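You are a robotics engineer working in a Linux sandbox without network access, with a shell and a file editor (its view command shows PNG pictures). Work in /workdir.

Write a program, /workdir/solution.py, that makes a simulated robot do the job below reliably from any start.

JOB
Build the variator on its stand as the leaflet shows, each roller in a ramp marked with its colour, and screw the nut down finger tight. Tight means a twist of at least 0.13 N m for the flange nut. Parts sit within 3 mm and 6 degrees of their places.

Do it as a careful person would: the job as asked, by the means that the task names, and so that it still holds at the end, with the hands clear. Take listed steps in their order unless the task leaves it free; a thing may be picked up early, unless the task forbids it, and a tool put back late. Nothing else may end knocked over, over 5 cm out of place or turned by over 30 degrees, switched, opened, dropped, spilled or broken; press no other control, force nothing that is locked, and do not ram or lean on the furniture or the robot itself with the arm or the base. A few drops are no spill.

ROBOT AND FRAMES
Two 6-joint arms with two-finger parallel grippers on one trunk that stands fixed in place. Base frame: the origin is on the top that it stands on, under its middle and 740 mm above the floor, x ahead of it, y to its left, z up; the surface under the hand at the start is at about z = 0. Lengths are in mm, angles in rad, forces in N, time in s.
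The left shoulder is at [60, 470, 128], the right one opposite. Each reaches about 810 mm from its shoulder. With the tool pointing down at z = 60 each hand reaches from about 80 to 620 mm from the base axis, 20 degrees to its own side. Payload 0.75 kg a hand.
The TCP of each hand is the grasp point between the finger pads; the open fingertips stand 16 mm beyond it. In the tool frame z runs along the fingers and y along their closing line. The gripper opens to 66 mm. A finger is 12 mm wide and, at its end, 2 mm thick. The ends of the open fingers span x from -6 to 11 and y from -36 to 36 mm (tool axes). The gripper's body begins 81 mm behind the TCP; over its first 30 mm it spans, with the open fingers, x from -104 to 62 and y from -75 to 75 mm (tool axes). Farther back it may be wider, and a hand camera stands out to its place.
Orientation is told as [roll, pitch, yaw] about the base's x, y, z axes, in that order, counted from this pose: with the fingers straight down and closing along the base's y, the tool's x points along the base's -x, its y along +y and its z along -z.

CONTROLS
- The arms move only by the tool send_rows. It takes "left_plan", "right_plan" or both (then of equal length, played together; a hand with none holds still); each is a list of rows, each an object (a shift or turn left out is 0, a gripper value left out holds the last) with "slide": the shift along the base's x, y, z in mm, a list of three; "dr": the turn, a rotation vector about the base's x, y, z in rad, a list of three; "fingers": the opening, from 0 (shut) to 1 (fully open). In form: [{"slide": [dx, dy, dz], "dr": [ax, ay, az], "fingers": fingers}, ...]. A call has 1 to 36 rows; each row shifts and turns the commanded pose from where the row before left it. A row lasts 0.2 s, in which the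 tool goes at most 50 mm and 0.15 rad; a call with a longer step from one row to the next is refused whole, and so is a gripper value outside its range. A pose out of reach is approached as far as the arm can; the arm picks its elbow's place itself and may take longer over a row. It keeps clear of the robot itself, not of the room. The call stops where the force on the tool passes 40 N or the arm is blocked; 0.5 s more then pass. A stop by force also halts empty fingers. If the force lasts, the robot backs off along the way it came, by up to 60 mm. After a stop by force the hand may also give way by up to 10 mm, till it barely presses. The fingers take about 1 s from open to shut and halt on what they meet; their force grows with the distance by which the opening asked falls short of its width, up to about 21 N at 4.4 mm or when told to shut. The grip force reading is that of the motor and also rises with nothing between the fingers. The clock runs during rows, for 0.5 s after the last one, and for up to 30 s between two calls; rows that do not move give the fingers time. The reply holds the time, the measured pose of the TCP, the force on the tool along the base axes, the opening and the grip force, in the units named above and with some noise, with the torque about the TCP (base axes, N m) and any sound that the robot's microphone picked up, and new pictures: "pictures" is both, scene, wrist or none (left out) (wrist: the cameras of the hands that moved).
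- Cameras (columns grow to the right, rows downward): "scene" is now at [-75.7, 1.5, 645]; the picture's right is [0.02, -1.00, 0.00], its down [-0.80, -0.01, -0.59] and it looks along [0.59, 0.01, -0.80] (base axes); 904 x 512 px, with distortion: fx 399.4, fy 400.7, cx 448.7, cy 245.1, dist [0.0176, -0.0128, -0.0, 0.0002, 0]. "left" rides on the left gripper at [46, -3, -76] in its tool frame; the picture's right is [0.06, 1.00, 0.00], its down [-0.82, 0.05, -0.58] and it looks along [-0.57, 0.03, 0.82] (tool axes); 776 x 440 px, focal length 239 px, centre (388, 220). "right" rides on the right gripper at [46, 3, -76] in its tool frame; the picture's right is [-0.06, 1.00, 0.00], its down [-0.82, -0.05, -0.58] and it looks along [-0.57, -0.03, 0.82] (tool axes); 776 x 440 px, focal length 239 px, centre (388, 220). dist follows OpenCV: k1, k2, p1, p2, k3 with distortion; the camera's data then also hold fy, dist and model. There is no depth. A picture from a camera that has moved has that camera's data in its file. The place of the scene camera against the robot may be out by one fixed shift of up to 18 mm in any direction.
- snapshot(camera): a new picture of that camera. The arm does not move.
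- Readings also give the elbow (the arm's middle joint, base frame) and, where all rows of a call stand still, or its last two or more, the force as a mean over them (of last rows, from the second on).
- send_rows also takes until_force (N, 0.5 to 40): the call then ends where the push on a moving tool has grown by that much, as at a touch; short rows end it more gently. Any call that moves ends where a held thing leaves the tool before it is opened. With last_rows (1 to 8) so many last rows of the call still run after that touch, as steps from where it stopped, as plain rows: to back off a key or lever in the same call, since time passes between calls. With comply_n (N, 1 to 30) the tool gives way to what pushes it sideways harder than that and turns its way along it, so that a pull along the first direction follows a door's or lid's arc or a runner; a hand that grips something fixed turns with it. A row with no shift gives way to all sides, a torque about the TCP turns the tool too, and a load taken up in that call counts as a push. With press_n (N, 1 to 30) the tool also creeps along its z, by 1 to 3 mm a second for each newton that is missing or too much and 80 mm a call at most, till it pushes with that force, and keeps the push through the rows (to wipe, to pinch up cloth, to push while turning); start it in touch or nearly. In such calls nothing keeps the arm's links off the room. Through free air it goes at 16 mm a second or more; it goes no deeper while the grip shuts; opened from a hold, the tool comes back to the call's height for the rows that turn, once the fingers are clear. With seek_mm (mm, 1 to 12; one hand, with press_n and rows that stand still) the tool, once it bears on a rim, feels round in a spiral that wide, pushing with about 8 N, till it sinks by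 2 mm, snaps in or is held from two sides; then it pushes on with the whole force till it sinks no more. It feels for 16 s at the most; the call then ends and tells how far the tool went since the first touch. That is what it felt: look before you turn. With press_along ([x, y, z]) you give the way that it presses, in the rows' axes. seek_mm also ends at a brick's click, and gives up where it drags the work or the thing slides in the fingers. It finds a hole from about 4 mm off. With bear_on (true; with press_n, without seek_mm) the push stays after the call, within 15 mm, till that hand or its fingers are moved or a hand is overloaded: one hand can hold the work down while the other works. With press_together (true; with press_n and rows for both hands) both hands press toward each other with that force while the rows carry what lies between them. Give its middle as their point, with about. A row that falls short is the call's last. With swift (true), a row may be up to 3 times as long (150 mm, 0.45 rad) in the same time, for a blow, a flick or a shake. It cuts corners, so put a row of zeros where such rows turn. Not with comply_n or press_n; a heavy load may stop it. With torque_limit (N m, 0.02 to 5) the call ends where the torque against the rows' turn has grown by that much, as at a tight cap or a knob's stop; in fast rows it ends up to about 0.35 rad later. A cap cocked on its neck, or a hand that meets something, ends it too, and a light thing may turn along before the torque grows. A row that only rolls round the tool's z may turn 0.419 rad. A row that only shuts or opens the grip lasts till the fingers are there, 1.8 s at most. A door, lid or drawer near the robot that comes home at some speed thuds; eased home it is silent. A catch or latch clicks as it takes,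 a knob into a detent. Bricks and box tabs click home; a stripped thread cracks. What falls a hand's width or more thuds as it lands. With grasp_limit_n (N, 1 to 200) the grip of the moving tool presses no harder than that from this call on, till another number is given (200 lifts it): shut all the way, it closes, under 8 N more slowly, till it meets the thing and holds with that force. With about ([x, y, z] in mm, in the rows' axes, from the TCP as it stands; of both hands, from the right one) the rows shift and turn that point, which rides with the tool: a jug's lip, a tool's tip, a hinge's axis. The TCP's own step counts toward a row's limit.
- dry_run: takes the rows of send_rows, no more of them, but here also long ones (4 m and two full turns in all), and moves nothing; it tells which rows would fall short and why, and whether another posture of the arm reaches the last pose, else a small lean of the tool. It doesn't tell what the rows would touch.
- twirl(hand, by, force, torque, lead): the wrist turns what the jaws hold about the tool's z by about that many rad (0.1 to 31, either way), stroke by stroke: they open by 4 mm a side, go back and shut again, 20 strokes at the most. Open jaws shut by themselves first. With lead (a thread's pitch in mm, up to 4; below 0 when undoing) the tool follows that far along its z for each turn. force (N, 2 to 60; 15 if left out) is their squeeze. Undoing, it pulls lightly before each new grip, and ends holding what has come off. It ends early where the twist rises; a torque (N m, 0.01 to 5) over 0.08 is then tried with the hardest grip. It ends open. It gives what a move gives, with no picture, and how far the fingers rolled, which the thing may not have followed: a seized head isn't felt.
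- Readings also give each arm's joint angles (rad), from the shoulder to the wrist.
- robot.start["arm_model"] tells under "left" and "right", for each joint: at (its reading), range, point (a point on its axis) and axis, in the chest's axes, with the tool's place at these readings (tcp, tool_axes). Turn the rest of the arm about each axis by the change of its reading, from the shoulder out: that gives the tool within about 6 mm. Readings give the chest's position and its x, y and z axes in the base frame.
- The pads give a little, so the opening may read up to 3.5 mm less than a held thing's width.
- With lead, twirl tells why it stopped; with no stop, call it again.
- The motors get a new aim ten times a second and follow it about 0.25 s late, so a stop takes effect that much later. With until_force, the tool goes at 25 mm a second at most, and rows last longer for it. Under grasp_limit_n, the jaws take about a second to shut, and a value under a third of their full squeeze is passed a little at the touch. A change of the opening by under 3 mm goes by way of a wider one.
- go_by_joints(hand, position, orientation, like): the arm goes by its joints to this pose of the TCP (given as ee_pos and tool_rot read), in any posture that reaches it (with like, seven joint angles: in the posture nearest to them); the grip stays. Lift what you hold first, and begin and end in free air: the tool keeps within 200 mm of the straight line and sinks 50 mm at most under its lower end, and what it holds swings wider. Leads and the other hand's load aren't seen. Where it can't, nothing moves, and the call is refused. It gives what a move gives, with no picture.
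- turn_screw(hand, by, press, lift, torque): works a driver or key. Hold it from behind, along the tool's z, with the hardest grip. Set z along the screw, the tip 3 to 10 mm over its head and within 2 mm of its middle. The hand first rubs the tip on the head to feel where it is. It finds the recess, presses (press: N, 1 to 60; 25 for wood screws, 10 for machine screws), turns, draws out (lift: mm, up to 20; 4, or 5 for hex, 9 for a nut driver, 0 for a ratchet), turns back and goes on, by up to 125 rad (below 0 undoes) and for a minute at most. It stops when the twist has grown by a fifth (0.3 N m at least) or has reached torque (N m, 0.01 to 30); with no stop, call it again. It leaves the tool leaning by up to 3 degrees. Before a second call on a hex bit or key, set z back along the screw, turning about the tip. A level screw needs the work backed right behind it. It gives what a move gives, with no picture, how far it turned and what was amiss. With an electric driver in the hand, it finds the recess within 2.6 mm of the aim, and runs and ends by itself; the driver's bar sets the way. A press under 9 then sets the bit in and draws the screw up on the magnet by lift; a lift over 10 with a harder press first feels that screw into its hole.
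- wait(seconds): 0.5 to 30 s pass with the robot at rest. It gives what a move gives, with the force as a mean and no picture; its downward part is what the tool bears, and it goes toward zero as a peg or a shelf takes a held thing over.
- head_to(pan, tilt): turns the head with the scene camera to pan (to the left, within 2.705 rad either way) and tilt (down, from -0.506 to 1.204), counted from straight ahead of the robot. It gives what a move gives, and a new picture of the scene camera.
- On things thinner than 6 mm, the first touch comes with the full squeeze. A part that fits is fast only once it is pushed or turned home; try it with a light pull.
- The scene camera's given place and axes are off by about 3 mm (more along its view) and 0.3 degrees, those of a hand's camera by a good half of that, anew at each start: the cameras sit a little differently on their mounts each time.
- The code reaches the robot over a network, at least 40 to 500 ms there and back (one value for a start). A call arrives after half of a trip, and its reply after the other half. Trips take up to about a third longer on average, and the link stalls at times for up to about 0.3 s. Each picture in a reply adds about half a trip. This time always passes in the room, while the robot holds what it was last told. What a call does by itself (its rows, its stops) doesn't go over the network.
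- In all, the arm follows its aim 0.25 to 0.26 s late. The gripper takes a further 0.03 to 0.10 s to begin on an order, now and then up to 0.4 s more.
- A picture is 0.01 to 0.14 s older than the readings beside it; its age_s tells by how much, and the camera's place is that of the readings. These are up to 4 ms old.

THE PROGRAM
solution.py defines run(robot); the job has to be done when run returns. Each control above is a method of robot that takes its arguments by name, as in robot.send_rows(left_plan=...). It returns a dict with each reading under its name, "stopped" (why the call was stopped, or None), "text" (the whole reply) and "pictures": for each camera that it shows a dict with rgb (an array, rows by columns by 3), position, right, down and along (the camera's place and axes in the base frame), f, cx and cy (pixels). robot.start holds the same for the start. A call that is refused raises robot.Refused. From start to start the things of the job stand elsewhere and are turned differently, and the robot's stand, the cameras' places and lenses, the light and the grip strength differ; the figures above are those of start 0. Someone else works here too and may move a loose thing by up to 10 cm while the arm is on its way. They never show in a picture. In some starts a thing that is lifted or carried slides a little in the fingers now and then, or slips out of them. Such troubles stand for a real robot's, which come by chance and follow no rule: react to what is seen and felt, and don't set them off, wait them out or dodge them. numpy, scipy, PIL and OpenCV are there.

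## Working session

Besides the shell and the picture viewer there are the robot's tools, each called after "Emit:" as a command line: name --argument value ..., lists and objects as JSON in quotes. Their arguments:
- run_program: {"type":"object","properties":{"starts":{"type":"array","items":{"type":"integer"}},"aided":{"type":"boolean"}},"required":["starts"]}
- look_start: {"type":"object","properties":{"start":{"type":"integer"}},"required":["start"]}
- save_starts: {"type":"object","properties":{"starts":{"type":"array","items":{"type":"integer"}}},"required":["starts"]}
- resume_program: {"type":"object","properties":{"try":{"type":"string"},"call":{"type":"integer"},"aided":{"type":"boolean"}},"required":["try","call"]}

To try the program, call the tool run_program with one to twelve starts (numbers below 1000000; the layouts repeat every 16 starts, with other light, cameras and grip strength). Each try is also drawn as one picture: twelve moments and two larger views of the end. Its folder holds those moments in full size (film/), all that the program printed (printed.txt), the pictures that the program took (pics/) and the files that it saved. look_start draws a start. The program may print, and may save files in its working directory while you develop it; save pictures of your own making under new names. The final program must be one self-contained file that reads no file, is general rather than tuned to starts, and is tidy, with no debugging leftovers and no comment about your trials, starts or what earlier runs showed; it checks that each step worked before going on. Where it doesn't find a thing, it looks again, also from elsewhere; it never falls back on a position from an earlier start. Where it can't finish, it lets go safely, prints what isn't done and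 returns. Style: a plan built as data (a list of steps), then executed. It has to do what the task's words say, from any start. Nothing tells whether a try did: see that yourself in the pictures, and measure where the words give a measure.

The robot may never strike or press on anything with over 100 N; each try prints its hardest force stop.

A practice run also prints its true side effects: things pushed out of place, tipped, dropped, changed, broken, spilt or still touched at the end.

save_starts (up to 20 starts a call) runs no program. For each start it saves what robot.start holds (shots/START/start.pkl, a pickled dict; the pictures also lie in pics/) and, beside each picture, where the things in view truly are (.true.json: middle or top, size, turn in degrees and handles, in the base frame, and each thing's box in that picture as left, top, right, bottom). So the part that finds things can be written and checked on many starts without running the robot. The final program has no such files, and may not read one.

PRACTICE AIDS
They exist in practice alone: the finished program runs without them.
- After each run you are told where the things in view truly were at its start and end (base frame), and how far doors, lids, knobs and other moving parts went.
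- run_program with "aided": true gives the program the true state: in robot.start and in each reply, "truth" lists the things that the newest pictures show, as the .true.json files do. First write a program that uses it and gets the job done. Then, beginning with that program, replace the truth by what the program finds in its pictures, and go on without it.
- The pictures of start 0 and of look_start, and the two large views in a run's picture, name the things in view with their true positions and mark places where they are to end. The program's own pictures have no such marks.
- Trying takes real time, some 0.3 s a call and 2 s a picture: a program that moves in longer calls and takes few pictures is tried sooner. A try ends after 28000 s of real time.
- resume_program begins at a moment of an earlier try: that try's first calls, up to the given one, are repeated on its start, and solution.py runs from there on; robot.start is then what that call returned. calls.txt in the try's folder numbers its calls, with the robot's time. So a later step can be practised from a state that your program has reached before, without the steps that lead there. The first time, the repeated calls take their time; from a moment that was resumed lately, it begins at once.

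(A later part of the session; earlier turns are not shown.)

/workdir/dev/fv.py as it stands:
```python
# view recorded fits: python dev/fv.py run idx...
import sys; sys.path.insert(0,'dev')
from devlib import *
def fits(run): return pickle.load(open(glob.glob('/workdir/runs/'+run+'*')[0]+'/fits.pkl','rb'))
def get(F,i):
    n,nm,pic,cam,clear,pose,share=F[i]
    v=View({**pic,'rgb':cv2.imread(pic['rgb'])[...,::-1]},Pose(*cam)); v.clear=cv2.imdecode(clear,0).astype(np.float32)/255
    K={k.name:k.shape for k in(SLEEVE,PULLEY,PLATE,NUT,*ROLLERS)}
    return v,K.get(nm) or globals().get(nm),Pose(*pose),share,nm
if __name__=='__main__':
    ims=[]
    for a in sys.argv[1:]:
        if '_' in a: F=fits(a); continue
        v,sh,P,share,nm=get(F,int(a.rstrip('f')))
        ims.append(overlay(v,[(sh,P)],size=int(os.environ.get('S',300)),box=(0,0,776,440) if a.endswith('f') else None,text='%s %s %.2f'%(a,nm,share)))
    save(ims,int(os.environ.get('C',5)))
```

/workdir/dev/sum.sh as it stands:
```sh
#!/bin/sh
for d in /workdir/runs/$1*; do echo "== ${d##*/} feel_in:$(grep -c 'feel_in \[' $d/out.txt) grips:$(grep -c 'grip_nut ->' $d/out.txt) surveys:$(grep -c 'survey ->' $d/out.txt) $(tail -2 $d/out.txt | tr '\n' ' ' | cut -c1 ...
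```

Emit:
run_program --starts '[133,134,135,136,137,138,139,140,141,142,143,144]'

```text
start 133: the program ran to its end; ended at 702 s after 357 calls; force stops 0; side effects: none; picture: runs/028_start133/film.png
truly, at the start (base frame, mm): steel sleeve middle [412.0, 72.0, 29.0], turned 121.0 degrees; variator pulley middle [267.0, 127.0, 24.0], turned 103.0 degrees; red roller middle [301.0, -195.0, 19.0], turned 0.0 degrees; green roller middle [246.0, -195.0, 19.0], turned 0.0 degrees; red roller middle [246.0, -257.0, 19.0], turned 0.0 degrees; green roller middle [301.0, -257.0, 19.0], turned 0.0 degrees; red roller middle [301.0, -319.0, 19.0], turned 0.0 degrees; green roller middle [246.0, -319.0, 19.0], turned 0.0 degrees; ramp plate middle [419.0, -247.0, 21.0], turned 151.0 degrees; flange nut middle [167.0, -123.0, 6.0], turned 12.0 degrees; brown shorts middle [365.0, 567.0, 38.0], its own corners (two of the hem, then the upper outer ends) [[376.0, 612.0, 5.0], [246.0, 603.0, 5.0], [247.0, 498.0, 10.0], [395.0, 473.0, 6.0]], the middle of its top edge [290.0, 546.0, 5.0], 18% lying open; small yellow tub middle [345.0, 560.0, 43.0], turned -90.0 degrees; red t-shirt middle [344.0, -784.0, 53.0], its own corners (two of the hem, then the upper outer ends) [[334.0, -719.0, 6.0], [308.0, -731.0, 5.0], [345.0, -698.0, 5.0], [237.0, -763.0, 58.0]], the middle of its top edge [307.0, -817.0, 107.0], 11% lying open
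truly, at the end (base frame, mm): variator pulley middle [295.0, -60.0, 49.0], turned 32.0 degrees; green roller middle [319.0, -73.0, 50.0], turned -28.0 degrees; red roller middle [318.0, -46.0, 50.0], turned 32.0 degrees; green roller middle [294.0, -32.0, 50.0], turned 92.0 degrees; red roller middle [296.0, -88.0, 50.0], turned 92.0 degrees; green roller middle [271.0, -75.0, 50.0], turned -148.0 degrees; ramp plate middle [295.0, -60.0, 65.0], turned 152.0 degrees; flange nut middle [295.0, -60.0, 82.0], turned -47.0 degrees; brown shorts middle [365.0, 567.0, 38.0], its own corners (two of the hem, then the upper outer ends) [[376.0, 612.0, 5.0], [246.0, 603.0, 5.0], [247.0, 498.0, 10.0], [395.0, 473.0, 6.0]], the middle of its top edge [290.0, 546.0, 5.0], 18% lying open; small yellow tub middle [345.0, 560.0, 43.0], turned -90.0 degrees; red t-shirt middle [344.0, -784.0, 53.0], its own corners (two of the hem, then the upper outer ends) [[334.0, -719.0, 6.0], [308.0, -731.0, 5.0], [345.0, -698.0, 5.0], [237.0, -763.0, 58.0]], the middle of its top edge [307.0, -817.0, 107.0], 11% lying open; large white tub middle [235.0, -790.0, 43.0], turned -90.0 degrees; green t-shirt middle [106.0, -783.0, 53.0], its own corners (two of the hem, then the upper outer ends) [[171.0, -774.0, 6.0], [160.0, -748.0, 5.0], [192.0, -785.0, 5.0], [127.0, -676.0, 58.0]], the middle of its top edge [73.0, -746.0, 107.0], 11% lying open; variator stand middle [295.0, -60.0, 49.0], turned -90.0 degrees; variator parts board middle [340.0, -60.0, 7.0], turned -90.0 degrees

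start 134: the program ran to its end; ended at 647 s after 370 calls; force stops 0; side effects: none; picture: runs/028_start134/film.png
truly, at the start (base frame, mm): steel sleeve middle [439.0, 91.0, 29.0], turned 66.0 degrees; variator pulley middle [239.0, 160.0, 24.0], turned 160.0 degrees; red roller middle [301.0, -195.0, 19.0], turned 0.0 degrees; green roller middle [246.0, -195.0, 19.0], turned 0.0 degrees; red roller middle [246.0, -257.0, 19.0], turned 0.0 degrees; green roller middle [301.0, -257.0, 19.0], turned 0.0 degrees; red roller middle [301.0, -319.0, 19.0], turned 0.0 degrees; green roller middle [246.0, -319.0, 19.0], turned 0.0 degrees; ramp plate middle [402.0, -270.0, 21.0], turned -90.0 degrees; flange nut middle [439.0, -183.0, 16.0], turned -19.0 degrees; variator stand middle [295.0, -60.0, 49.0], turned -90.0 degrees; variator parts board middle [340.0, -60.0, 7.0], turned -90.0 degrees; variator leaflet middle [605.0, -45.0, 133.0], turned -87.0 degrees
truly, at the end (base frame, mm): variator pulley middle [294.0, -61.0, 49.0], turned 152.0 degrees; green roller middle [271.0, -76.0, 50.0], turned -148.0 degrees; red roller middle [270.0, -47.0, 50.0], turned -28.0 degrees; red roller middle [296.0, -89.0, 50.0], turned -88.0 degrees; green roller middle [294.0, -33.0, 50.0], turned 92.0 degrees; ramp plate middle [294.0, -61.0, 65.0], turned -88.0 degrees; flange nut middle [294.0, -61.0, 82.0], turned 14.0 degrees; brown shorts middle [366.0, 566.0, 38.0], its own corners (two of the hem, then the upper outer ends) [[376.0, 612.0, 5.0], [246.0, 603.0, 5.0], [248.0, 498.0, 10.0], [396.0, 473.0, 6.0]], the middle of its top edge [290.0, 546.0, 5.0], 18% lying open; small yellow tub middle [345.0, 560.0, 43.0], turned -90.0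 degrees; red t-shirt middle [343.0, -784.0, 53.0], its own corners (two of the hem, then the upper outer ends) [[334.0, -719.0, 6.0], [308.0, -731.0, 5.0], [345.0, -698.0, 5.0], [237.0, -763.0, 58.0]], the middle of its top edge [306.0, -817.0, 107.0], 11% lying open; large white tub middle [235.0, -790.0, 43.0], turned -90.0 degrees; green t-shirt middle [105.0, -783.0, 53.0], its own corners (two of the hem, then the upper outer ends) [[171.0, -774.0, 6.0], [159.0, -748.0, 5.0], [192.0, -785.0, 5.0], [127.0, -677.0, 58.0]], the middle of its top edge [73.0, -746.0, 107.0], 11% lying open

start 135: the program ran to its end; ended at 636 s after 352 calls; force stops 0; side effects: none; picture: runs/028_start135/film.png
truly, at the start (base frame, mm): steel sleeve middle [171.0, -163.0, 12.0], turned -90.0 degrees; variator pulley middle [353.0, 185.0, 24.0], turned -107.0 degrees; red roller middle [301.0, -195.0, 19.0], turned 0.0 degrees; green roller middle [246.0, -195.0, 19.0], turned 0.0 degrees; red roller middle [246.0, -257.0, 19.0], turned 0.0 degrees; green roller middle [301.0, -257.0, 19.0], turned 0.0 degrees; red roller middle [301.0, -319.0, 19.0], turned 0.0 degrees; green roller middle [246.0, -319.0, 19.0], turned 0.0 degrees; ramp plate middle [425.0, -350.0, 21.0], turned 171.0 degrees; flange nut middle [418.0, -119.0, 16.0], turned 63.0 degrees; brown shorts middle [366.0, 566.0, 38.0], its own corners (two of the hem, then the upper outer ends) [[376.0, 612.0, 5.0], [246.0, 603.0, 5.0], [248.0, 498.0, 10.0], [396.0, 473.0, 6.0]], the middle of its top edge [290.0, 546.0, 5.0], 18% lying open; small yellow tub middle [345.0, 560.0, 43.0], turned -90.0 degrees; red t-shirt middle [343.0, -784.0, 53.0], its own corners (two of the hem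, then the upper outer ends) [[334.0, -719.0, 6.0], [308.0, -731.0, 5.0], [345.0, -698.0, 5.0], [237.0, -763.0, 58.0]], the middle of its top edge [306.0, -817.0, 107.0], 11% lying open; variator stand middle [295.0, -60.0, 49.0], turned -90.0 degrees; variator parts board middle [340.0, -60.0, 7.0], turned -90.0 degrees
truly, at the end (base frame, mm): steel sleeve middle [294.0, -61.0, 45.0], turned -99.0 degrees; variator pulley middle [294.0, -61.0, 49.0], turned 150.0 degrees; green roller middle [318.0, -76.0, 50.0], turned -30.0 degrees; ramp plate middle [294.0, -61.0, 65.0], turned 149.0 degrees; flange nut middle [294.0, -61.0, 82.0], turned 70.0 degrees; brown shorts middle [366.0, 566.0, 38.0], its own corners (two of the hem, then the upper outer ends) [[376.0, 612.0, 5.0], [246.0, 603.0, 5.0], [248.0, 498.0, 10.0], [396.0, 473.0, 6.0]], the middle of its top edge [290.0, 546.0, 5.0], 18% lying open; small yellow tub middle [345.0, 560.0, 43.0], turned -90.0 degrees; red t-shirt middle [343.0, -784.0, 53.0], its own corners (two of the hem, then the upper outer ends) [[334.0, -719.0, 6.0], [308.0, -731.0, 5.0], [345.0, -698.0, 5.0], [237.0, -763.0, 58.0]], the middle of its top edge [306.0, -817.0, 107.0], 11% lying open; large white tub middle [235.0, -790.0, 43.0], turned -90.0 degrees; green t-shirt middle [105.0, -783.0, 53.0], its own corners (two of the hem, then the upper outer ends) [[171.0, -774.0, 6.0], [159.0, -748.0, 5.0], [192.0, -785.0, 5.0], [127.0, -677.0, 58.0]], the middle of its top edge [73.0, -746.0, 107.0], 11% lying open; variator stand middle [294.0, -61.0, 49.0], turned -90.0 degrees; variator parts board middle [340.0, -61.0, 7.0], turned -90.0 degrees

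start 136: the program ran to its end; ended at 667 s after 365 calls; force stops 0; side effects: none; picture: runs/028_start136/film.png
truly, at the start (base frame, mm): steel sleeve middle [231.0, 81.0, 29.0], turned 16.0 degrees; variator pulley middle [419.0, 201.0, 24.0], turned -171.0 degrees; red roller middle [301.0, -195.0, 19.0], turned 0.0 degrees; green roller middle [246.0, -195.0, 19.0], turned 0.0 degrees; red roller middle [246.0, -257.0, 19.0], turned 0.0 degrees; green roller middle [301.0, -257.0, 19.0], turned 0.0 degrees; red roller middle [301.0, -319.0, 19.0], turned 0.0 degrees; green roller middle [246.0, -319.0, 19.0], turned 0.0 degrees; ramp plate middle [436.0, -316.0, 21.0], turned -158.0 degrees; flange nut middle [166.0, -196.0, 6.0], turned -143.0 degrees; brown shorts middle [365.0, 567.0, 38.0], its own corners (two of the hem, then the upper outer ends) [[376.0, 612.0, 5.0], [246.0, 603.0, 5.0], [247.0, 498.0, 10.0], [395.0, 473.0, 6.0]], the middle of its top edge [290.0, 546.0, 5.0], 18% lying open; small yellow tub middle [345.0, 560.0, 43.0], turned -90.0 degrees
truly, at the end (base frame, mm): variator pulley middle [295.0, -61.0, 49.0], turned 154.0 degrees; green roller middle [272.0, -77.0, 50.0], turned 34.0 degrees; red roller middle [297.0, -89.0, 50.0], turned -86.0 degrees; red roller middle [270.0, -48.0, 50.0], turned -26.0 degrees; green roller middle [293.0, -33.0, 50.0], turned 94.0 degrees; ramp plate middle [295.0, -61.0, 65.0], turned -86.0 degrees; flange nut middle [295.0, -61.0, 82.0], turned -172.0 degrees; brown shorts middle [365.0, 567.0, 38.0], its own corners (two of the hem, then the upper outer ends) [[376.0, 612.0, 5.0], [246.0, 603.0, 5.0], [247.0, 498.0, 10.0], [395.0, 473.0, 6.0]], the middle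 of its top edge [290.0, 546.0, 5.0], 18% lying open; small yellow tub middle [345.0, 560.0, 43.0], turned -90.0 degrees; red t-shirt middle [344.0, -784.0, 53.0], its own corners (two of the hem, then the upper outer ends) [[334.0, -719.0, 6.0], [308.0, -731.0, 5.0], [345.0, -698.0, 5.0], [237.0, -763.0, 58.0]], the middle of its top edge [307.0, -817.0, 107.0], 11% lying open; large white tub middle [235.0, -790.0, 43.0], turned -90.0 degrees; green t-shirt middle [106.0, -783.0, 53.0], its own corners (two of the hem, then the upper outer ends) [[171.0, -774.0, 6.0], [160.0, -748.0, 5.0], [192.0, -785.0, 5.0], [127.0, -676.0, 58.0]], the middle of its top edge [73.0, -746.0, 107.0], 11% lying open

start 137: the program ran to its end; ended at 727 s after 361 calls; force stops 0; side effects: none; picture: runs/028_start137/film.png
truly, at the start (base frame, mm): steel sleeve middle [449.0, 135.0, 29.0], turned 45.0 degrees; variator pulley middle [343.0, 247.0, 24.0], turned 31.0 degrees; red roller middle [301.0, -195.0, 19.0], turned 0.0 degrees; green roller middle [246.0, -195.0, 19.0], turned 0.0 degrees; red roller middle [246.0, -257.0, 19.0], turned 0.0 degrees; green roller middle [301.0, -257.0, 19.0], turned 0.0 degrees; red roller middle [301.0, -319.0, 19.0], turned 0.0 degrees; green roller middle [246.0, -319.0, 19.0], turned 0.0 degrees; ramp plate middle [156.0, -170.0, 11.0], turned -160.0 degrees; flange nut middle [404.0, -77.0, 16.0], turned 155.0 degrees; brown shorts middle [366.0, 566.0, 38.0], its own corners (two of the hem, then the upper outer ends) [[376.0, 612.0, 5.0], [246.0, 603.0, 5.0], [248.0, 498.0, 10.0], [396.0, 473.0, 6.0]], the middle of its top edge [290.0, 546.0, 5.0], 18% lying open; small yellow tub middle [345.0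, 560.0, 43.0], turned -90.0 degrees; variator stand middle [295.0, -60.0, 49.0], turned -90.0 degrees; variator parts board middle [340.0, -60.0, 7.0], turned -90.0 degrees
truly, at the end (base frame, mm): variator pulley middle [293.0, -62.0, 49.0], turned -91.0 degrees; green roller middle [269.0, -76.0, 50.0], turned 29.0 degrees; red roller middle [318.0, -48.0, 50.0], turned 29.0 degrees; red roller middle [292.0, -90.0, 50.0], turned 89.0 degrees; green roller middle [293.0, -34.0, 50.0], turned 89.0 degrees; ramp plate middle [294.0, -61.0, 65.0], turned 148.0 degrees; flange nut middle [294.0, -62.0, 82.0], turned 131.0 degrees; brown shorts middle [366.0, 566.0, 38.0], its own corners (two of the hem, then the upper outer ends) [[376.0, 612.0, 5.0], [246.0, 603.0, 5.0], [248.0, 498.0, 10.0], [396.0, 473.0, 6.0]], the middle of its top edge [290.0, 546.0, 5.0], 18% lying open; small yellow tub middle [345.0, 560.0, 43.0], turned -90.0 degrees; red t-shirt middle [343.0, -784.0, 53.0], its own corners (two of the hem, then the upper outer ends) [[334.0, -719.0, 6.0], [308.0, -731.0, 5.0], [345.0, -698.0, 5.0], [237.0, -763.0, 58.0]], the middle of its top edge [306.0, -817.0, 107.0], 11% lying open; large white tub middle [235.0, -790.0, 43.0], turned -90.0 degrees; green t-shirt middle [105.0, -783.0, 53.0], its own corners (two of the hem, then the upper outer ends) [[171.0, -774.0, 6.0], [159.0, -748.0, 5.0], [192.0, -785.0, 5.0], [127.0, -677.0, 58.0]], the middle of its top edge [73.0, -746.0, 107.0], 11% lying open; variator stand middle [294.0, -62.0, 49.0], turned -90.0 degrees; variator parts board middle [340.0, -61.0, 7.0], turned -90.0 degrees

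start 138: the program ran to its end; ended at 687 s after 376 calls; force stops 0; side effects: none; picture: runs/028_start138/film.png
truly, at the start (base frame, mm): steel sleeve middle [437.0, 133.0, 29.0], turned -86.0 degrees; variator pulley middle [318.0, 121.0, 24.0], turned -135.0 degrees; red roller middle [301.0, -195.0, 19.0], turned 0.0 degrees; green roller middle [246.0, -195.0, 19.0], turned 0.0 degrees; red roller middle [246.0, -257.0, 19.0], turned 0.0 degrees; green roller middle [301.0, -257.0, 19.0], turned 0.0 degrees; red roller middle [301.0, -319.0, 19.0], turned 0.0 degrees; green roller middle [246.0, -319.0, 19.0], turned 0.0 degrees; ramp plate middle [423.0, -71.0, 21.0], turned -168.0 degrees; flange nut middle [175.0, -108.0, 6.0], turned 10.0 degrees; variator stand middle [295.0, -60.0, 49.0], turned -90.0 degrees; variator parts board middle [340.0, -60.0, 7.0], turned -90.0 degrees; variator leaflet middle [627.0, 2.0, 133.0], turned -89.0 degrees
truly, at the end (base frame, mm): variator pulley middle [294.0, -61.0, 49.0], turned 151.0 degrees; green roller middle [293.0, -33.0, 50.0], turned 91.0 degrees; red roller middle [318.0, -46.0, 50.0], turned 31.0 degrees; green roller middle [319.0, -74.0, 50.0], turned -29.0 degrees; red roller middle [270.0, -48.0, 50.0], turned 151.0 degrees; green roller middle [271.0, -76.0, 50.0], turned 31.0 degrees; ramp plate middle [294.0, -62.0, 65.0], turned 151.0 degrees; flange nut middle [294.0, -61.0, 82.0], turned 12.0 degrees; brown shorts middle [365.0, 567.0, 38.0], its own corners (two of the hem, then the upper outer ends) [[376.0, 612.0, 5.0], [246.0, 603.0, 5.0], [247.0, 498.0, 10.0], [395.0, 473.0, 6.0]], the middle of its top edge [290.0, 546.0, 5.0], 18% lying open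; small yellow tub middle [345.0, 560.0, 43.0], turned -90.0 degrees; red t-shirt middle [344.0, -784.0, 53.0], its own corners (two of the hem, then the upper outer ends) [[334.0, -719.0, 6.0], [308.0, -731.0, 5.0], [345.0, -698.0, 5.0], [237.0, -763.0, 58.0]], the middle of its top edge [307.0, -817.0, 107.0], 11% lying open; large white tub middle [235.0, -790.0, 43.0], turned -90.0 degrees; green t-shirt middle [106.0, -783.0, 53.0], its own corners (two of the hem, then the upper outer ends) [[171.0, -774.0, 6.0], [160.0, -748.0, 5.0], [192.0, -785.0, 5.0], [127.0, -676.0, 58.0]], the middle of its top edge [73.0, -746.0, 107.0], 11% lying open; variator stand middle [294.0, -61.0, 49.0], turned -90.0 degrees

start 139: the program ran to its end; ended at 1206 s after 434 calls; force stops 0; side effects: none; picture: runs/028_start139/film.png
truly, at the start (base frame, mm): steel sleeve middle [357.0, 229.0, 29.0], turned 64.0 degrees; variator pulley middle [153.0, -27.0, 14.0], turned -101.0 degrees; red roller middle [301.0, -195.0, 19.0], turned 0.0 degrees; green roller middle [246.0, -195.0, 19.0], turned 0.0 degrees; red roller middle [246.0, -257.0, 19.0], turned 0.0 degrees; green roller middle [301.0, -257.0, 19.0], turned 0.0 degrees; red roller middle [301.0, -319.0, 19.0], turned 0.0 degrees; green roller middle [246.0, -319.0, 19.0], turned 0.0 degrees; ramp plate middle [416.0, -151.0, 21.0], turned -178.0 degrees; flange nut middle [405.0, -4.0, 16.0], turned -127.0 degrees; brown shorts middle [366.0, 566.0, 38.0], its own corners (two of the hem, then the upper outer ends) [[376.0, 612.0, 5.0], [246.0, 603.0, 5.0], [248.0, 498.0, 10.0], [396.0, 473.0, 6.0]], the middle of its top edge [290.0, 546.0, 5.0], 18% lying open; small yellow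 tub middle [345.0, 560.0, 43.0], turned -90.0 degrees; variator stand middle [295.0, -60.0, 49.0], turned -90.0 degrees; variator parts board middle [340.0, -60.0, 7.0], turned -90.0 degrees
truly, at the end (base frame, mm): variator pulley middle [295.0, -61.0, 49.0], turned -89.0 degrees; ramp plate middle [295.0, -60.0, 65.0], turned 151.0 degrees; flange nut middle [272.0, -98.0, 64.0], turned -167.0 degrees; brown shorts middle [366.0, 566.0, 38.0], its own corners (two of the hem, then the upper outer ends) [[376.0, 612.0, 5.0], [246.0, 603.0, 5.0], [248.0, 498.0, 10.0], [396.0, 473.0, 6.0]], the middle of its top edge [290.0, 546.0, 5.0], 18% lying open; small yellow tub middle [345.0, 560.0, 43.0], turned -90.0 degrees; red t-shirt middle [343.0, -784.0, 53.0], its own corners (two of the hem, then the upper outer ends) [[334.0, -719.0, 6.0], [308.0, -731.0, 5.0], [345.0, -698.0, 5.0], [237.0, -763.0, 58.0]], the middle of its top edge [306.0, -817.0, 107.0], 11% lying open; large white tub middle [235.0, -790.0, 43.0], turned -90.0 degrees; green t-shirt middle [105.0, -783.0, 53.0], its own corners (two of the hem, then the upper outer ends) [[171.0, -774.0, 6.0], [159.0, -748.0, 5.0], [192.0, -785.0, 5.0], [127.0, -677.0, 58.0]], the middle of its top edge [73.0, -746.0, 107.0], 11% lying open; variator stand middle [295.0, -60.0, 49.0], turned -90.0 degrees; variator parts board middle [340.0, -60.0, 7.0], turned -90.0 degrees

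start 140: the program ran to its end; ended at 754 s after 332 calls; force stops 0; side effects: none; picture: runs/028_start140/film.png
truly, at the start (base frame, mm): steel sleeve middle [434.0, 17.0, 29.0], turned -40.0 degrees; variator pulley middle [256.0, 134.0, 24.0], turned 91.0 degrees; red roller middle [301.0, -195.0, 19.0], turned 0.0 degrees; green roller middle [246.0, -195.0, 19.0], turned 0.0 degrees; red roller middle [246.0, -257.0, 19.0], turned 0.0 degrees; green roller middle [301.0, -257.0, 19.0], turned 0.0 degrees; red roller middle [301.0, -319.0, 19.0], turned 0.0 degrees; green roller middle [246.0, -319.0, 19.0], turned 0.0 degrees; ramp plate middle [426.0, -126.0, 21.0], turned 73.0 degrees; flange nut middle [158.0, -211.0, 6.0], turned -16.0 degrees; brown shorts middle [365.0, 567.0, 38.0], its own corners (two of the hem, then the upper outer ends) [[376.0, 612.0, 5.0], [246.0, 603.0, 5.0], [247.0, 498.0, 10.0], [395.0, 473.0, 6.0]], the middle of its top edge [290.0, 546.0, 5.0], 18% lying open; small yellow tub middle [345.0, 560.0, 43.0], turned -90.0 degrees; red t-shirt middle [344.0, -784.0, 53.0], its own corners (two of the hem, then the upper outer ends) [[334.0, -719.0, 6.0], [308.0, -731.0, 5.0], [345.0, -698.0, 5.0], [237.0, -763.0, 58.0]], the middle of its top edge [307.0, -817.0, 107.0], 11% lying open
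truly, at the end (base frame, mm): variator pulley middle [294.0, -62.0, 49.0], turned 152.0 degrees; ramp plate middle [294.0, -62.0, 65.0], turned 32.0 degrees; flange nut middle [294.0, -62.0, 82.0], turned -45.0 degrees; brown shorts middle [365.0, 567.0, 38.0], its own corners (two of the hem, then the upper outer ends) [[376.0, 612.0, 5.0], [246.0, 603.0, 5.0], [247.0, 498.0, 10.0], [395.0, 473.0, 6.0]], the middle of its top edge [290.0, 546.0, 5.0], 18% lying open; small yellow tub middle [345.0, 560.0, 43.0], turned -90.0 degrees; red t-shirt middle [344.0, -784.0, 53.0], its own corners (two of the hem, then the upper outer ends) [[334.0, -719.0, 6.0], [308.0, -731.0, 5.0], [345.0, -698.0, 5.0], [237.0, -763.0, 58.0]], the middle of its top edge [307.0, -817.0, 107.0], 11% lying open; large white tub middle [235.0, -790.0, 43.0], turned -90.0 degrees; green t-shirt middle [106.0, -783.0, 53.0], its own corners (two of the hem, then the upper outer ends) [[171.0, -774.0, 6.0], [160.0, -748.0, 5.0], [192.0, -785.0, 5.0], [127.0, -676.0, 58.0]], the middle of its top edge [73.0, -746.0, 107.0], 11% lying open

start 141: the program ran to its end; ended at 661 s after 368 calls; force stops 0; side effects: none; picture: runs/028_start141/film.png
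truly, at the start (base frame, mm): steel sleeve middle [404.0, 240.0, 29.0], turned 15.0 degrees; variator pulley middle [166.0, 54.0, 15.0], turned 173.0 degrees; red roller middle [301.0, -195.0, 19.0], turned 0.0 degrees; green roller middle [246.0, -195.0, 19.0], turned 0.0 degrees; red roller middle [246.0, -257.0, 19.0], turned 0.0 degrees; green roller middle [301.0, -257.0, 19.0], turned 0.0 degrees; red roller middle [301.0, -319.0, 19.0], turned 0.0 degrees; green roller middle [246.0, -319.0, 19.0], turned 0.0 degrees; ramp plate middle [262.0, -416.0, 18.0], turned 60.0 degrees; flange nut middle [442.0, -174.0, 16.0], turned -125.0 degrees; brown shorts middle [365.0, 567.0, 38.0], its own corners (two of the hem, then the upper outer ends) [[376.0, 612.0, 5.0], [246.0, 603.0, 5.0], [247.0, 498.0, 10.0], [395.0, 473.0, 6.0]], the middle of its top edge [290.0, 546.0, 5.0], 18% lying open; small yellow tub middle [345.0, 560.0, 43.0], turned -90.0 degrees; red t-shirt middle [344.0, -784.0, 53.0], its own corners (two of the hem, then the upper outer ends) [[334.0, -719.0, 6.0], [308.0, -731.0, 5.0], [345.0, -698.0, 5.0], [237.0, -763.0, 58.0]], the middle of its top edge [307.0, -817.0, 107.0], 11% lying open
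truly, at the end (base frame, mm): steel sleeve middle [295.0, -61.0, 45.0], turned -23.0 degrees; variator pulley middle [295.0, -61.0, 49.0], turned 152.0 degrees; green roller middle [294.0, -33.0, 50.0], turned 92.0 degrees; ramp plate middle [295.0, -61.0, 65.0], turned 31.0 degrees; flange nut middle [295.0, -61.0, 82.0], turned -166.0 degrees; brown shorts middle [365.0, 567.0, 38.0], its own corners (two of the hem, then the upper outer ends) [[376.0, 612.0, 5.0], [246.0, 603.0, 5.0], [247.0, 498.0, 10.0], [395.0, 473.0, 6.0]], the middle of its top edge [290.0, 546.0, 5.0], 18% lying open; small yellow tub middle [345.0, 560.0, 43.0], turned -90.0 degrees; red t-shirt middle [344.0, -784.0, 53.0], its own corners (two of the hem, then the upper outer ends) [[334.0, -719.0, 6.0], [308.0, -731.0, 5.0], [345.0, -698.0, 5.0], [237.0, -763.0, 58.0]], the middle of its top edge [307.0, -817.0, 107.0], 11% lying open; large white tub middle [235.0, -790.0, 43.0], turned -90.0 degrees; green t-shirt middle [106.0, -783.0, 53.0], its own corners (two of the hem, then the upper outer ends) [[171.0, -774.0, 6.0], [160.0, -748.0, 5.0], [192.0, -785.0, 5.0], [127.0, -676.0, 58.0]], the middle of its top edge [73.0, -746.0, 107.0], 11% lying open

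start 142: the program ran to its end; ended at 995 s after 449 calls; force stops 0; side effects: none; picture: runs/028_start142/film.png
truly, at the start (base frame, mm): steel sleeve middle [437.0, 166.0, 29.0], turned 142.0 degrees; variator pulley middle [426.0, -151.0, 24.0], turned 179.0 degrees; red roller middle [301.0, -195.0, 19.0], turned 0.0 degrees; green roller middle [246.0, -195.0, 19.0], turned 0.0 degrees; red roller middle [246.0, -257.0, 19.0], turned 0.0 degrees; green roller middle [301.0, -257.0, 19.0], turned 0.0 degrees; red roller middle [301.0, -319.0, 19.0], turned 0.0 degrees; green roller middle [246.0, -319.0, 19.0], turned 0.0 degrees; ramp plate middle [158.0, -37.0, 11.0], turned 154.0 degrees; flange nut middle [433.0, 19.0, 16.0], turned -43.0 degrees; variator stand middle [295.0, -60.0, 49.0], turned -90.0 degrees; variator parts board middle [340.0, -60.0, 7.0], turned -90.0 degrees; variator leaflet middle [616.0, -61.0, 133.0], turned -91.0 degrees
truly, at the end (base frame, mm): variator pulley middle [295.0, -59.0, 49.0], turned 154.0 degrees; ramp plate middle [295.0, -59.0, 65.0], turned 153.0 degrees; flange nut middle [295.0, -60.0, 82.0], turned -53.0 degrees; brown shorts middle [365.0, 567.0, 38.0], its own corners (two of the hem, then the upper outer ends) [[376.0, 612.0, 5.0], [246.0, 603.0, 5.0], [247.0, 498.0, 10.0], [395.0, 473.0, 6.0]], the middle of its top edge [290.0, 546.0, 5.0], 18% lying open; small yellow tub middle [345.0, 560.0, 43.0], turned -90.0 degrees; red t-shirt middle [344.0, -784.0, 53.0], its own corners (two of the hem, then the upper outer ends) [[334.0, -719.0, 6.0], [308.0, -731.0, 5.0], [345.0, -698.0, 5.0], [237.0, -763.0, 58.0]], the middle of its top edge [307.0, -817.0, 107.0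], 11% lying open; large white tub middle [235.0, -790.0, 43.0], turned -90.0 degrees; green t-shirt middle [106.0, -783.0, 53.0], its own corners (two of the hem, then the upper outer ends) [[171.0, -774.0, 6.0], [160.0, -748.0, 5.0], [192.0, -785.0, 5.0], [127.0, -676.0, 58.0]], the middle of its top edge [73.0, -746.0, 107.0], 11% lying open; variator stand middle [295.0, -60.0, 49.0], turned -90.0 degrees; variator parts board middle [340.0, -60.0, 7.0], turned -90.0 degrees

start 143: the program ran to its end; ended at 589 s after 322 calls; force stops 0; side effects: none; picture: runs/028_start143/film.png
truly, at the start (base frame, mm): steel sleeve middle [172.0, -182.0, 19.0], turned 27.0 degrees; variator pulley middle [290.0, 123.0, 24.0], turned 160.0 degrees; red roller middle [301.0, -245.0, 19.0], turned 0.0 degrees; green roller middle [246.0, -245.0, 19.0], turned 0.0 degrees; red roller middle [246.0, -307.0, 19.0], turned 0.0 degrees; green roller middle [301.0, -307.0, 19.0], turned 0.0 degrees; red roller middle [301.0, -369.0, 19.0], turned 0.0 degrees; green roller middle [246.0, -369.0, 19.0], turned 0.0 degrees; ramp plate middle [415.0, -40.0, 21.0], turned 92.0 degrees; flange nut middle [233.0, -16.0, 16.0], turned -71.0 degrees; brown shorts middle [365.0, 517.0, 38.0], its own corners (two of the hem, then the upper outer ends) [[376.0, 562.0, 5.0], [246.0, 553.0, 5.0], [247.0, 448.0, 10.0], [395.0, 423.0, 6.0]], the middle of its top edge [290.0, 496.0, 5.0], 18% lying open; small yellow tub middle [345.0, 510.0, 43.0], turned -90.0 degrees; variator stand middle [295.0, -110.0, 49.0], turned -90.0 degrees; variator parts board middle [340.0, -110.0, 7.0], turned -90.0 degrees
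truly, at the end (base frame, mm): steel sleeve middle [295.0, -110.0, 45.0], turned 17.0 degrees; variator pulley middle [295.0, -110.0, 49.0], turned 151.0 degrees; red roller middle [271.0, -96.0, 50.0], turned -29.0 degrees; green roller middle [271.0, -124.0, 50.0], turned 31.0 degrees; ramp plate middle [295.0, -110.0, 65.0], turned 150.0 degrees; flange nut middle [295.0, -110.0, 82.0], turned -117.0 degrees; brown shorts middle [365.0, 517.0, 38.0], its own corners (two of the hem, then the upper outer ends) [[376.0, 562.0, 5.0], [246.0, 553.0, 5.0], [247.0, 448.0, 10.0], [395.0, 423.0, 6.0]], the middle of its top edge [290.0, 496.0, 5.0], 18% lying open; small yellow tub middle [345.0, 510.0, 43.0], turned -90.0 degrees; variator stand middle [295.0, -110.0, 49.0], turned -90.0 degrees; variator parts board middle [340.0, -110.0, 7.0], turned -90.0 degrees; red t-shirt middle [344.0, -834.0, 53.0], its own corners (two of the hem, then the upper outer ends) [[334.0, -769.0, 6.0], [308.0, -781.0, 5.0], [345.0, -748.0, 5.0], [237.0, -813.0, 58.0]], the middle of its top edge [307.0, -867.0, 107.0], 11% lying open; large white tub middle [235.0, -840.0, 43.0], turned -90.0 degrees

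start 144: the program ran to its end; ended at 686 s after 374 calls; force stops 0; side effects: none; picture: runs/028_start144/film.png
truly, at the start (base frame, mm): steel sleeve middle [178.0, 3.0, 12.0], turned 92.0 degrees; variator pulley middle [315.0, 184.0, 24.0], turned 58.0 degrees; red roller middle [301.0, -195.0, 19.0], turned 0.0 degrees; green roller middle [246.0, -195.0, 19.0], turned 0.0 degrees; red roller middle [246.0, -257.0, 19.0], turned 0.0 degrees; green roller middle [301.0, -257.0, 19.0], turned 0.0 degrees; red roller middle [301.0, -319.0, 19.0], turned 0.0 degrees; green roller middle [246.0, -319.0, 19.0], turned 0.0 degrees; ramp plate middle [437.0, -162.0, 21.0], turned -18.0 degrees; flange nut middle [197.0, -181.0, 6.0], turned -90.0 degrees; brown shorts middle [365.0, 567.0, 38.0], its own corners (two of the hem, then the upper outer ends) [[376.0, 612.0, 5.0], [246.0, 603.0, 5.0], [247.0, 498.0, 10.0], [395.0, 473.0, 6.0]], the middle of its top edge [290.0, 546.0, 5.0], 18% lying open; small yellow tub middle [345.0, 560.0, 43.0], turned -90.0 degrees; variator stand middle [295.0, -60.0, 49.0], turned -90.0 degrees; variator parts board middle [340.0, -60.0, 7.0], turned -90.0 degrees
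truly, at the end (base frame, mm): steel sleeve middle [294.0, -61.0, 45.0], turned 19.0 degrees; variator pulley middle [294.0, -60.0, 49.0], turned 30.0 degrees; green roller middle [270.0, -75.0, 50.0], turned 30.0 degrees; green roller middle [294.0, -32.0, 50.0], turned 90.0 degrees; ramp plate middle [294.0, -61.0, 65.0], turned 29.0 degrees; flange nut middle [294.0, -61.0, 82.0], turned 155.0 degrees; brown shorts middle [365.0, 567.0, 38.0], its own corners (two of the hem, then the upper outer ends) [[376.0, 612.0, 5.0], [246.0, 603.0, 5.0], [247.0, 498.0, 10.0], [395.0, 473.0, 6.0]], the middle of its top edge [290.0, 546.0, 5.0], 18% lying open; small yellow tub middle [345.0, 560.0, 43.0], turned -90.0 degrees; red t-shirt middle [344.0, -784.0, 53.0], its own corners (two of the hem, then the upper outer ends) [[334.0, -719.0, 6.0], [308.0, -731.0, 5.0], [345.0, -698.0, 5.0], [237.0, -763.0, 58.0]], the middle of its top edge [307.0, -817.0, 107.0], 11% lying open; large white tub middle [235.0, -790.0, 43.0], turned -90.0 degrees; green t-shirt middle [106.0, -783.0, 53.0], its own corners (two of the hem, then the upper outer ends) [[171.0, -774.0, 6.0], [160.0, -748.0, 5.0], [192.0, -785.0, 5.0], [127.0, -676.0, 58.0]], the middle of its top edge [73.0, -746.0, 107.0], 11% lying open; variator stand middle [294.0, -61.0, 49.0], turned -90.0 degrees; variator parts board middle [340.0, -60.0, 7.0], turned -90.0 degrees
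```

```bash
cd /workdir; mkdir -p v/src_028 && cp src/*.py v/src_028/; sh dev/sum.sh 028 10
```

```text
== 028_start133 feel_in:3 grips:7 surveys:1 The variator is built; the nut took 0.27 N m. cpu 31 mem 291 
== 028_start134 feel_in:1 grips:7 surveys:1 The variator is built; the nut took 0.30 N m. cpu 30 mem 287 
== 028_start135 feel_in:0 grips:7 surveys:1 The variator is built; the nut took 0.35 N m. cpu 30 mem 294 
== 028_start136 feel_in:2 grips:7 surveys:1 The variator is built; the nut took 0.27 N m. cpu 32 mem 287 
 205 110      FAILED the red roller is no longer where it was seen
 209 111  is_laid -> False 
== 028_start137 feel_in:2 grips:7 surveys:1 The variator is built; the nut took 0.28 N m. cpu 31 mem 287 
== 028_start138 feel_in:1 grips:7 surveys:1 The variator is built; the nut took 0.29 N m. cpu 34 mem 287 
== 028_start139 feel_in:1 grips:0 surveys:10 Not done: start the flange nut on the thread; screw the flange nut down finger tight cpu 235 mem 286 
 606 296  nut_is_on -> False 
 672 309      FAILED no way was found to take the flange nut from [280. -99.  31.]
 674 310  nut_is_on -> False 
 918 366    FAILED no flange nut was found
 921 367  nut_is_on -> False 
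 941 373      FAILED no way was found to take the flange nut from [276. -97.  31.]
 943 374  nut_is_on -> False 
1198 432    FAILED no flange nut was found
1201 433  nut_is_on -> False 
== 028_start140 feel_in:0 grips:7 surveys:1 The variator is built; the nut took 0.27 N m. cpu 36 mem 286 
== 028_start141 feel_in:1 grips:7 surveys:2 The variator is built; the nut took 0.30 N m. cpu 36 mem 276 
  47  13      FAILED the sleeve is no longer where it was seen
  54  15  is_mounted -> False 
== 028_start142 feel_in:6 grips:7 surveys:3 The variator is built; the nut took 0.31 N m. cpu 55 mem 288 
 120  42    STOPPED stopped in row 10 (right hand): the held thing left the tool; the commanded pose is now th
 120  42    FAILED the sleeve slipped out of the right hand
 123  43  is_mounted -> False 
== 028_start143 feel_in:1 grips:7 surveys:1 The variator is built; the nut took 0.32 N m. cpu 29 mem 280 
== 028_start144 feel_in:1 grips:8 surveys:1 The variator is built; the nut took 0.23 N m. cpu 32 mem 287 
```

```bash
cd /workdir && grep -n "start_nut" runs/028_start139/out.txt | head -3; awk '/start_nut/{f=1} f' runs/028_start139/out.txt | cut -c1-150 | head -90
```

```text
252: 526 256  start_nut
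288: 606 296  start_nut
314: 674 310  start_nut
 526 256  start_nut
 526 256    inspect flange nut [403.3 -11.5  15.8]
 529 257      #109 flange nut fit[407.  -12.8   6.9]<t0 y-5> sh1.00 n71 d [ 3.7 -1.4 -8.9]
 529 257    inspect -> (right [407.  -12.8   6.9]<t0 y-5>) 
 529 257    transfer -> ([407.  -12.8   6.9]<t0 y-5> [405.5 -13.4  29.4]<t10 y25> [ 403.9 -135.6   10. ]<t0 y14>) 
 529 257    pick right flange nut [407.  -12.8   6.9]<t0 y-5> [405.5 -13.4  29.4]<t10 y25>
 535 259      #110 nut fit[406.6 -12.9   8.1]<t1 y-8> sh1.00 n71 d [-0.4 -0.1  1.2]
 538 261      settle ->  [0.2 0.2 0.7]
 538 262      #111 nut fit[406.3 -12.9   8.3]<t1 y-7> sh0.99 n81 d [-0.3  0.   0.2]
 541 263      set_fingers ->  0 w 16.2
 543 264      #112 nut fit[ 1.9 -0.  21.1]<t11 y29> sh0.96 n51 d [-0.2 -0.  -0.5]
 543 264    set_down right [ 403.9 -135.6   10. ]<t0 y14>
 546 265      #113 nut fit[ 1.9 -0.  20.9]<t11 y29> sh1.00 n51 d [ 0.1 -0.  -0.2]
 555 270      set_fingers ->  34 w 34.0
 557 271    inspect flange nut [ 403.9 -135.6   15.8]
 559 272      #114 flange nut fit[ 405.9 -134.5    7.9]<t1 y14> sh0.96 n73 d [ 2.   1.1 -7.9]
 559 272    inspect -> (right [ 405.9 -134.5    7.9]<t1 y14>) 
 559 272    pick right flange nut [ 405.9 -134.5    7.9]<t1 y14> [ 406.5 -133.6   29.6]<t1 y44>
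 563 274      #115 nut fit[ 405.6 -134.4    7.8]<t1 y13> sh0.99 n70 d [-0.2  0.1 -0.1]
 575 281      settle ->  [-0.2 -0.9 -0.4]
 575 282      #116 nut fit[ 405.4 -134.1    7.6]<t1 y13> sh0.90 n80 d [-0.3  0.2 -0.3]
 577 283      set_fingers ->  0 w 16.4
 579 284      #117 nut fit[ 1.1 -0.1 23.7]<t2 y30> sh0.84 n56 d [-0.8 -0.1  1.3]
 583 285    #118 covered_pulley fit[296.6 -69.5  52.9]<t0 y31> sh0.61 n217 d [ 0.3 -0.3 -0.1]
 583 285    line_up  5.30
 583 285      #119 nut fit[ 0.9 -0.1 23.9]<t2 y30> sh0.75 n56 d [-0.2  0.   0.2]
 583 285      #120 covered_pulley fit[296.6 -69.5  52.9]<t0 y31> sh0.61 n217 d [ 0.  0. -0.]
 591 290      settle ->  [0.2 0.4 0.5]
 591 290    lower [296.6 -69.5  82. ]<t0 y31> -3.00
 593 291    lower ->  gap 2.4 []
 600 293    roll ->  q 2.79 lag 0.009 twist 0.02 z 108.4
 602 295    set_fingers ->  30 w 30.0
 602 295  nut_is_on
 606 296    #121 covered_pulley fit[296.4 -69.2  52.8]<t0 y31> sh0.71 n299 d [-0.2  0.3 -0.2]
 606 296    #122 nut fit[295.4 -69.4  74.7]<t0 y51> sh0.44 n71 d [-1.  -0.2  0.2]
 606 296  nut_is_on -> False 
 606 296  start_nut
 606 296    inspect_askew flange nut [296.8 -68.4  29.2]
 610 297      #123 flange nut fit[306.5 -53.9   9.9]<t15 y38> sh0.70 n71 d [  9.7  14.5 -45.9]
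 634 298      #124 nut fit[308.5 -53.8  10. ]<t14 y36> sh0.54 n71 d [2.  0.1 0.2]
 634 298    inspect flange nut [379.5 232.2  15.8]
 642 300      #125 flange nut fit[415.8 254.2   2.8]<t60 y88> sh0.34 n71 d [ 36.3  22.  -13. ]
 642 300    survey (0.00 0.95)
 648 302    survey ->  sleve: puley: ramte: flaut:251,-125;242,-199;249,-3; reder: greer:
 648 302    inspect flange nut [ 251.4 -125.6   29.2]
 652 303      #126 flange nut fit[290.6 -93.8  26.9]<t31 y120> sh0.65 n71 d [39.2 31.8 -2.3]
 655 304      #127 flange nut fit[283.8 -98.7  25.8]<t42 y-117> sh0.54 n71 d [-4.1 -6.4 -6. ]
 655 304    inspect flange nut [ 242.9 -199.7   15.8]
 658 305      #128 flange nut fit[ 244.  -202.8   10.4]<t0 y-1> sh0.34 n73 d [ 1.2 -3.  -5.4]
 658 305    survey (0.30 1.00)
 664 307    survey ->  sleve: puley: ramte: flaut:251,-124;242,-197;249,-2;428,44; reder: greer:
 664 307    inspect flange nut [ 251.1 -124.9   29.2]
 669 308      #129 flange nut fit[284.6 -90.1  23.2]<t0 y40> sh0.75 n72 d [33.5 34.8 -6. ]
 672 309      #130 flange nut fit[283.3 -97.6  26.2]<t38 y-121> sh0.66 n71 d [-1.3 -7.5 -2.8]
 672 309    inspect -> (right [283.3 -97.6  26.2]<t38 y-121>) 
 672 309      FAILED no way was found to take the flange nut from [280. -99.  31.]
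 672 309    FAILED no way was found to take the flange nut from [280. -99.  31.]
start the flange nut on the thread: no way was found to take the flange nut from [280. -99.  31.]
 672 309  nut_is_on
 674 310    #131 covered_pulley fit[296.5 -69.8  52.9]<t0 y31> sh0.60 n303 d [ 0.1 -0.6  0.1]
 674 310    #132 nut fit[295.6 -69.9  77.9]<t0 y80> sh0.54 n71 d [-0.9 -0.1  3.2]
 674 310  nut_is_on -> False 
 674 310  start_nut
 674 310    inspect flange nut [ 242.8 -197.5   15.8]
 677 311      #133 flange nut fit[ 244.  -203.1   10.1]<t0 y41> sh0.37 n73 d [ 1.2 -5.5 -5.7]
 677 311    survey (0.00 0.95)
 683 313    survey ->  sleve: puley: ramte: flaut:249,-125;242,-199;249,-3; reder: greer:
 683 313    inspect flange nut [ 249.5 -125.6   29.2]
 688 314      #134 flange nut fit[284.2 -90.5  23.5]<t0 y21> sh0.69 n71 d [34.8 35.1 -5.7]
 691 315      #135 flange nut fit[ 284.2 -103.5   26.2]<t38 y-178> sh0.54 n71 d [ -0.1 -13.   -3.1]
 691 315    inspect flange nut [ 242.9 -199.7   15.8]
 694 316      #136 flange nut fit[ 244.  -204.2   10.6]<t0 y17> sh0.33 n72 d [ 1.1 -4.5 -5.2]
 694 316    survey (0.30 1.00)
 700 318    survey ->  sleve: puley: ramte: flaut:251,-124;242,-197;256,-1;428,42; reder: greer:
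 700 318    inspect flange nut [ 251.1 -124.9   29.2]
 704 319      #137 flange nut fit[279.6 -88.5  26.8]<t35 y-29> sh0.64 n72 d [28.5 36.4 -2.4]
 707 320      #138 flange nut fit[ 275.7 -102.4   23.7]<t0 y42> sh0.55 n74 d [ -6.9 -12.5  -7.9]
 707 320    inspect flange nut [ 242.8 -197.5   15.8]
 710 321      #139 flange nut fit[ 243.7 -202.7   10.2]<t0 y43> sh0.37 n73 d [ 0.9 -5.2 -5.6]
 710 321    inspect flange nut [256.6  -1.4  15.8]
 714 322      #140 flange nut fit[289.8 -12.9  13.4]<t36 y117> sh0.49 n71 d [ 33.2 -11.5  -2.4]
 717 323      #141 flange nut fit[278.   -4.   10.3]<t0 y-3> sh0.46 n72 d [-10.1   5.9  -7.8]
 717 323    survey (-0.30 1.00)
 724 325    survey ->  sleve: puley: ramte: flaut:249,-6;240,-197;249,-126; reder: greer:
 724 325    inspect flange nut [249.1  -6.2  29.2]
 730 326      #142 flange nut fit[261.1 -43.4  23.2]<t0 y28> sh0.51 n74 d [ 12.  -37.3  -6. ]
 733 327      #143 flange nut fit[257.2 -56.7  12.6]<t35 y-146> sh0.58 n71 d [ -3.9 -13.3 -16.4]
 733 327    inspect flange nut [ 240.8 -198.    15.8]
 736 328      #144 flange nut fit[ 243.7 -198.7   10.6]<t0 y0> sh0.38 n72 d [ 2.9 -0.7 -5.2]
 736 328    inspect flange nut [ 249.2 -126.3   29.2]
```

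```bash
cd /workdir && C=4 S=380 python dev/fv.py 028_start139 113 116 117 118 119 120 121 122 && cp v/a.png v/b.png && C=2 S=776 python dev/fv.py 028_start139 116f 120f 121f 130f; sed -n 236,252p runs/028_start139/out.txt | cut -c1-140; grep calibrate runs/028_start139/out.txt | cut -c1-140
```

```text
 488 233      #103 pulley fit[296.2 -69.4  33.5]<t0 y31> sh0.00 n0 d [0. 0. 0.]
 498 239      settle ->  [0.3 0.  0.7]
 498 239    lower [296.2 -69.4  52.9]<t0 y31> 15
 504 242    lower ->  gap 16.0 []
 504 242    line_up  11
 504 243      #104 plate fit[ 4.  -0.  30.6]<t0 y0> sh0.81 n112 d [ 0.1  0.  -0.1]
 504 243      #105 plate fit[ 4.  -0.1 30.6]<t0 y0> sh0.82 n112 d [ 0. -0. -0.]
 504 243      #106 pulley fit[296.5 -69.6  33.5]<t0 y31> sh0.86 n36 d [ 0.3 -0.2  0. ]
 516 250      settle ->  [-0.1  0.5  0.2]
 516 250    lower [296.2 -69.4  52.9]<t0 y31> -3.00
 519 252    lower ->  gap 0.5 []
 522 254    set_fingers ->  40 w 40.0
 524 255  is_mounted ramp plate
 526 256    #107 plate fit[296.8 -68.2  53.3]<t0 y31> sh0.85 n163 d [0.6 1.2 0.5]
 526 256    #108 covered_pulley fit[296.3 -69.2  53. ]<t0 y31> sh0.48 n306 d [0.1 0.2 0.1]
 526 256  is_mounted -> True 
 526 256  start_nut
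  15   4    calibrate ->  [ 0.2  0.1  0.2 -2.4 -0.4 -1.3] [-3.2 -3.1 -0.8  0.  -0.   0.1]
  20   5    calibrate ->  [ 0.1  0.4  0.2 -2.4 -0.8 -1.3] [-4.  -4.3  1.2  0.1  0.1 -0.2]
  26   6    calibrate ->  [ 0.3  0.3  0.2 -2.3 -0.8 -1.1] [-2.4 -5.6  0.5 -0.2  0.1 -0.2]
  36   8      calibrate ->  [-0.1 -0.1 -0.1  1.   2.  -2.8] [ 9.6 -5.1  0.8 -0.   0.1 -0.1]
  41   9      calibrate ->  [-0.3 -0.1 -0.   1.2  1.8 -3.1] [ 8.4 -5.9  1.6  0.  -0.5 -0.2]
  44  10      calibrate ->  [-0.2 -0.1 -0.   1.1  1.8 -3. ] [ 9.6 -5.4  1.5  0.  -0.5 -0.2]
```

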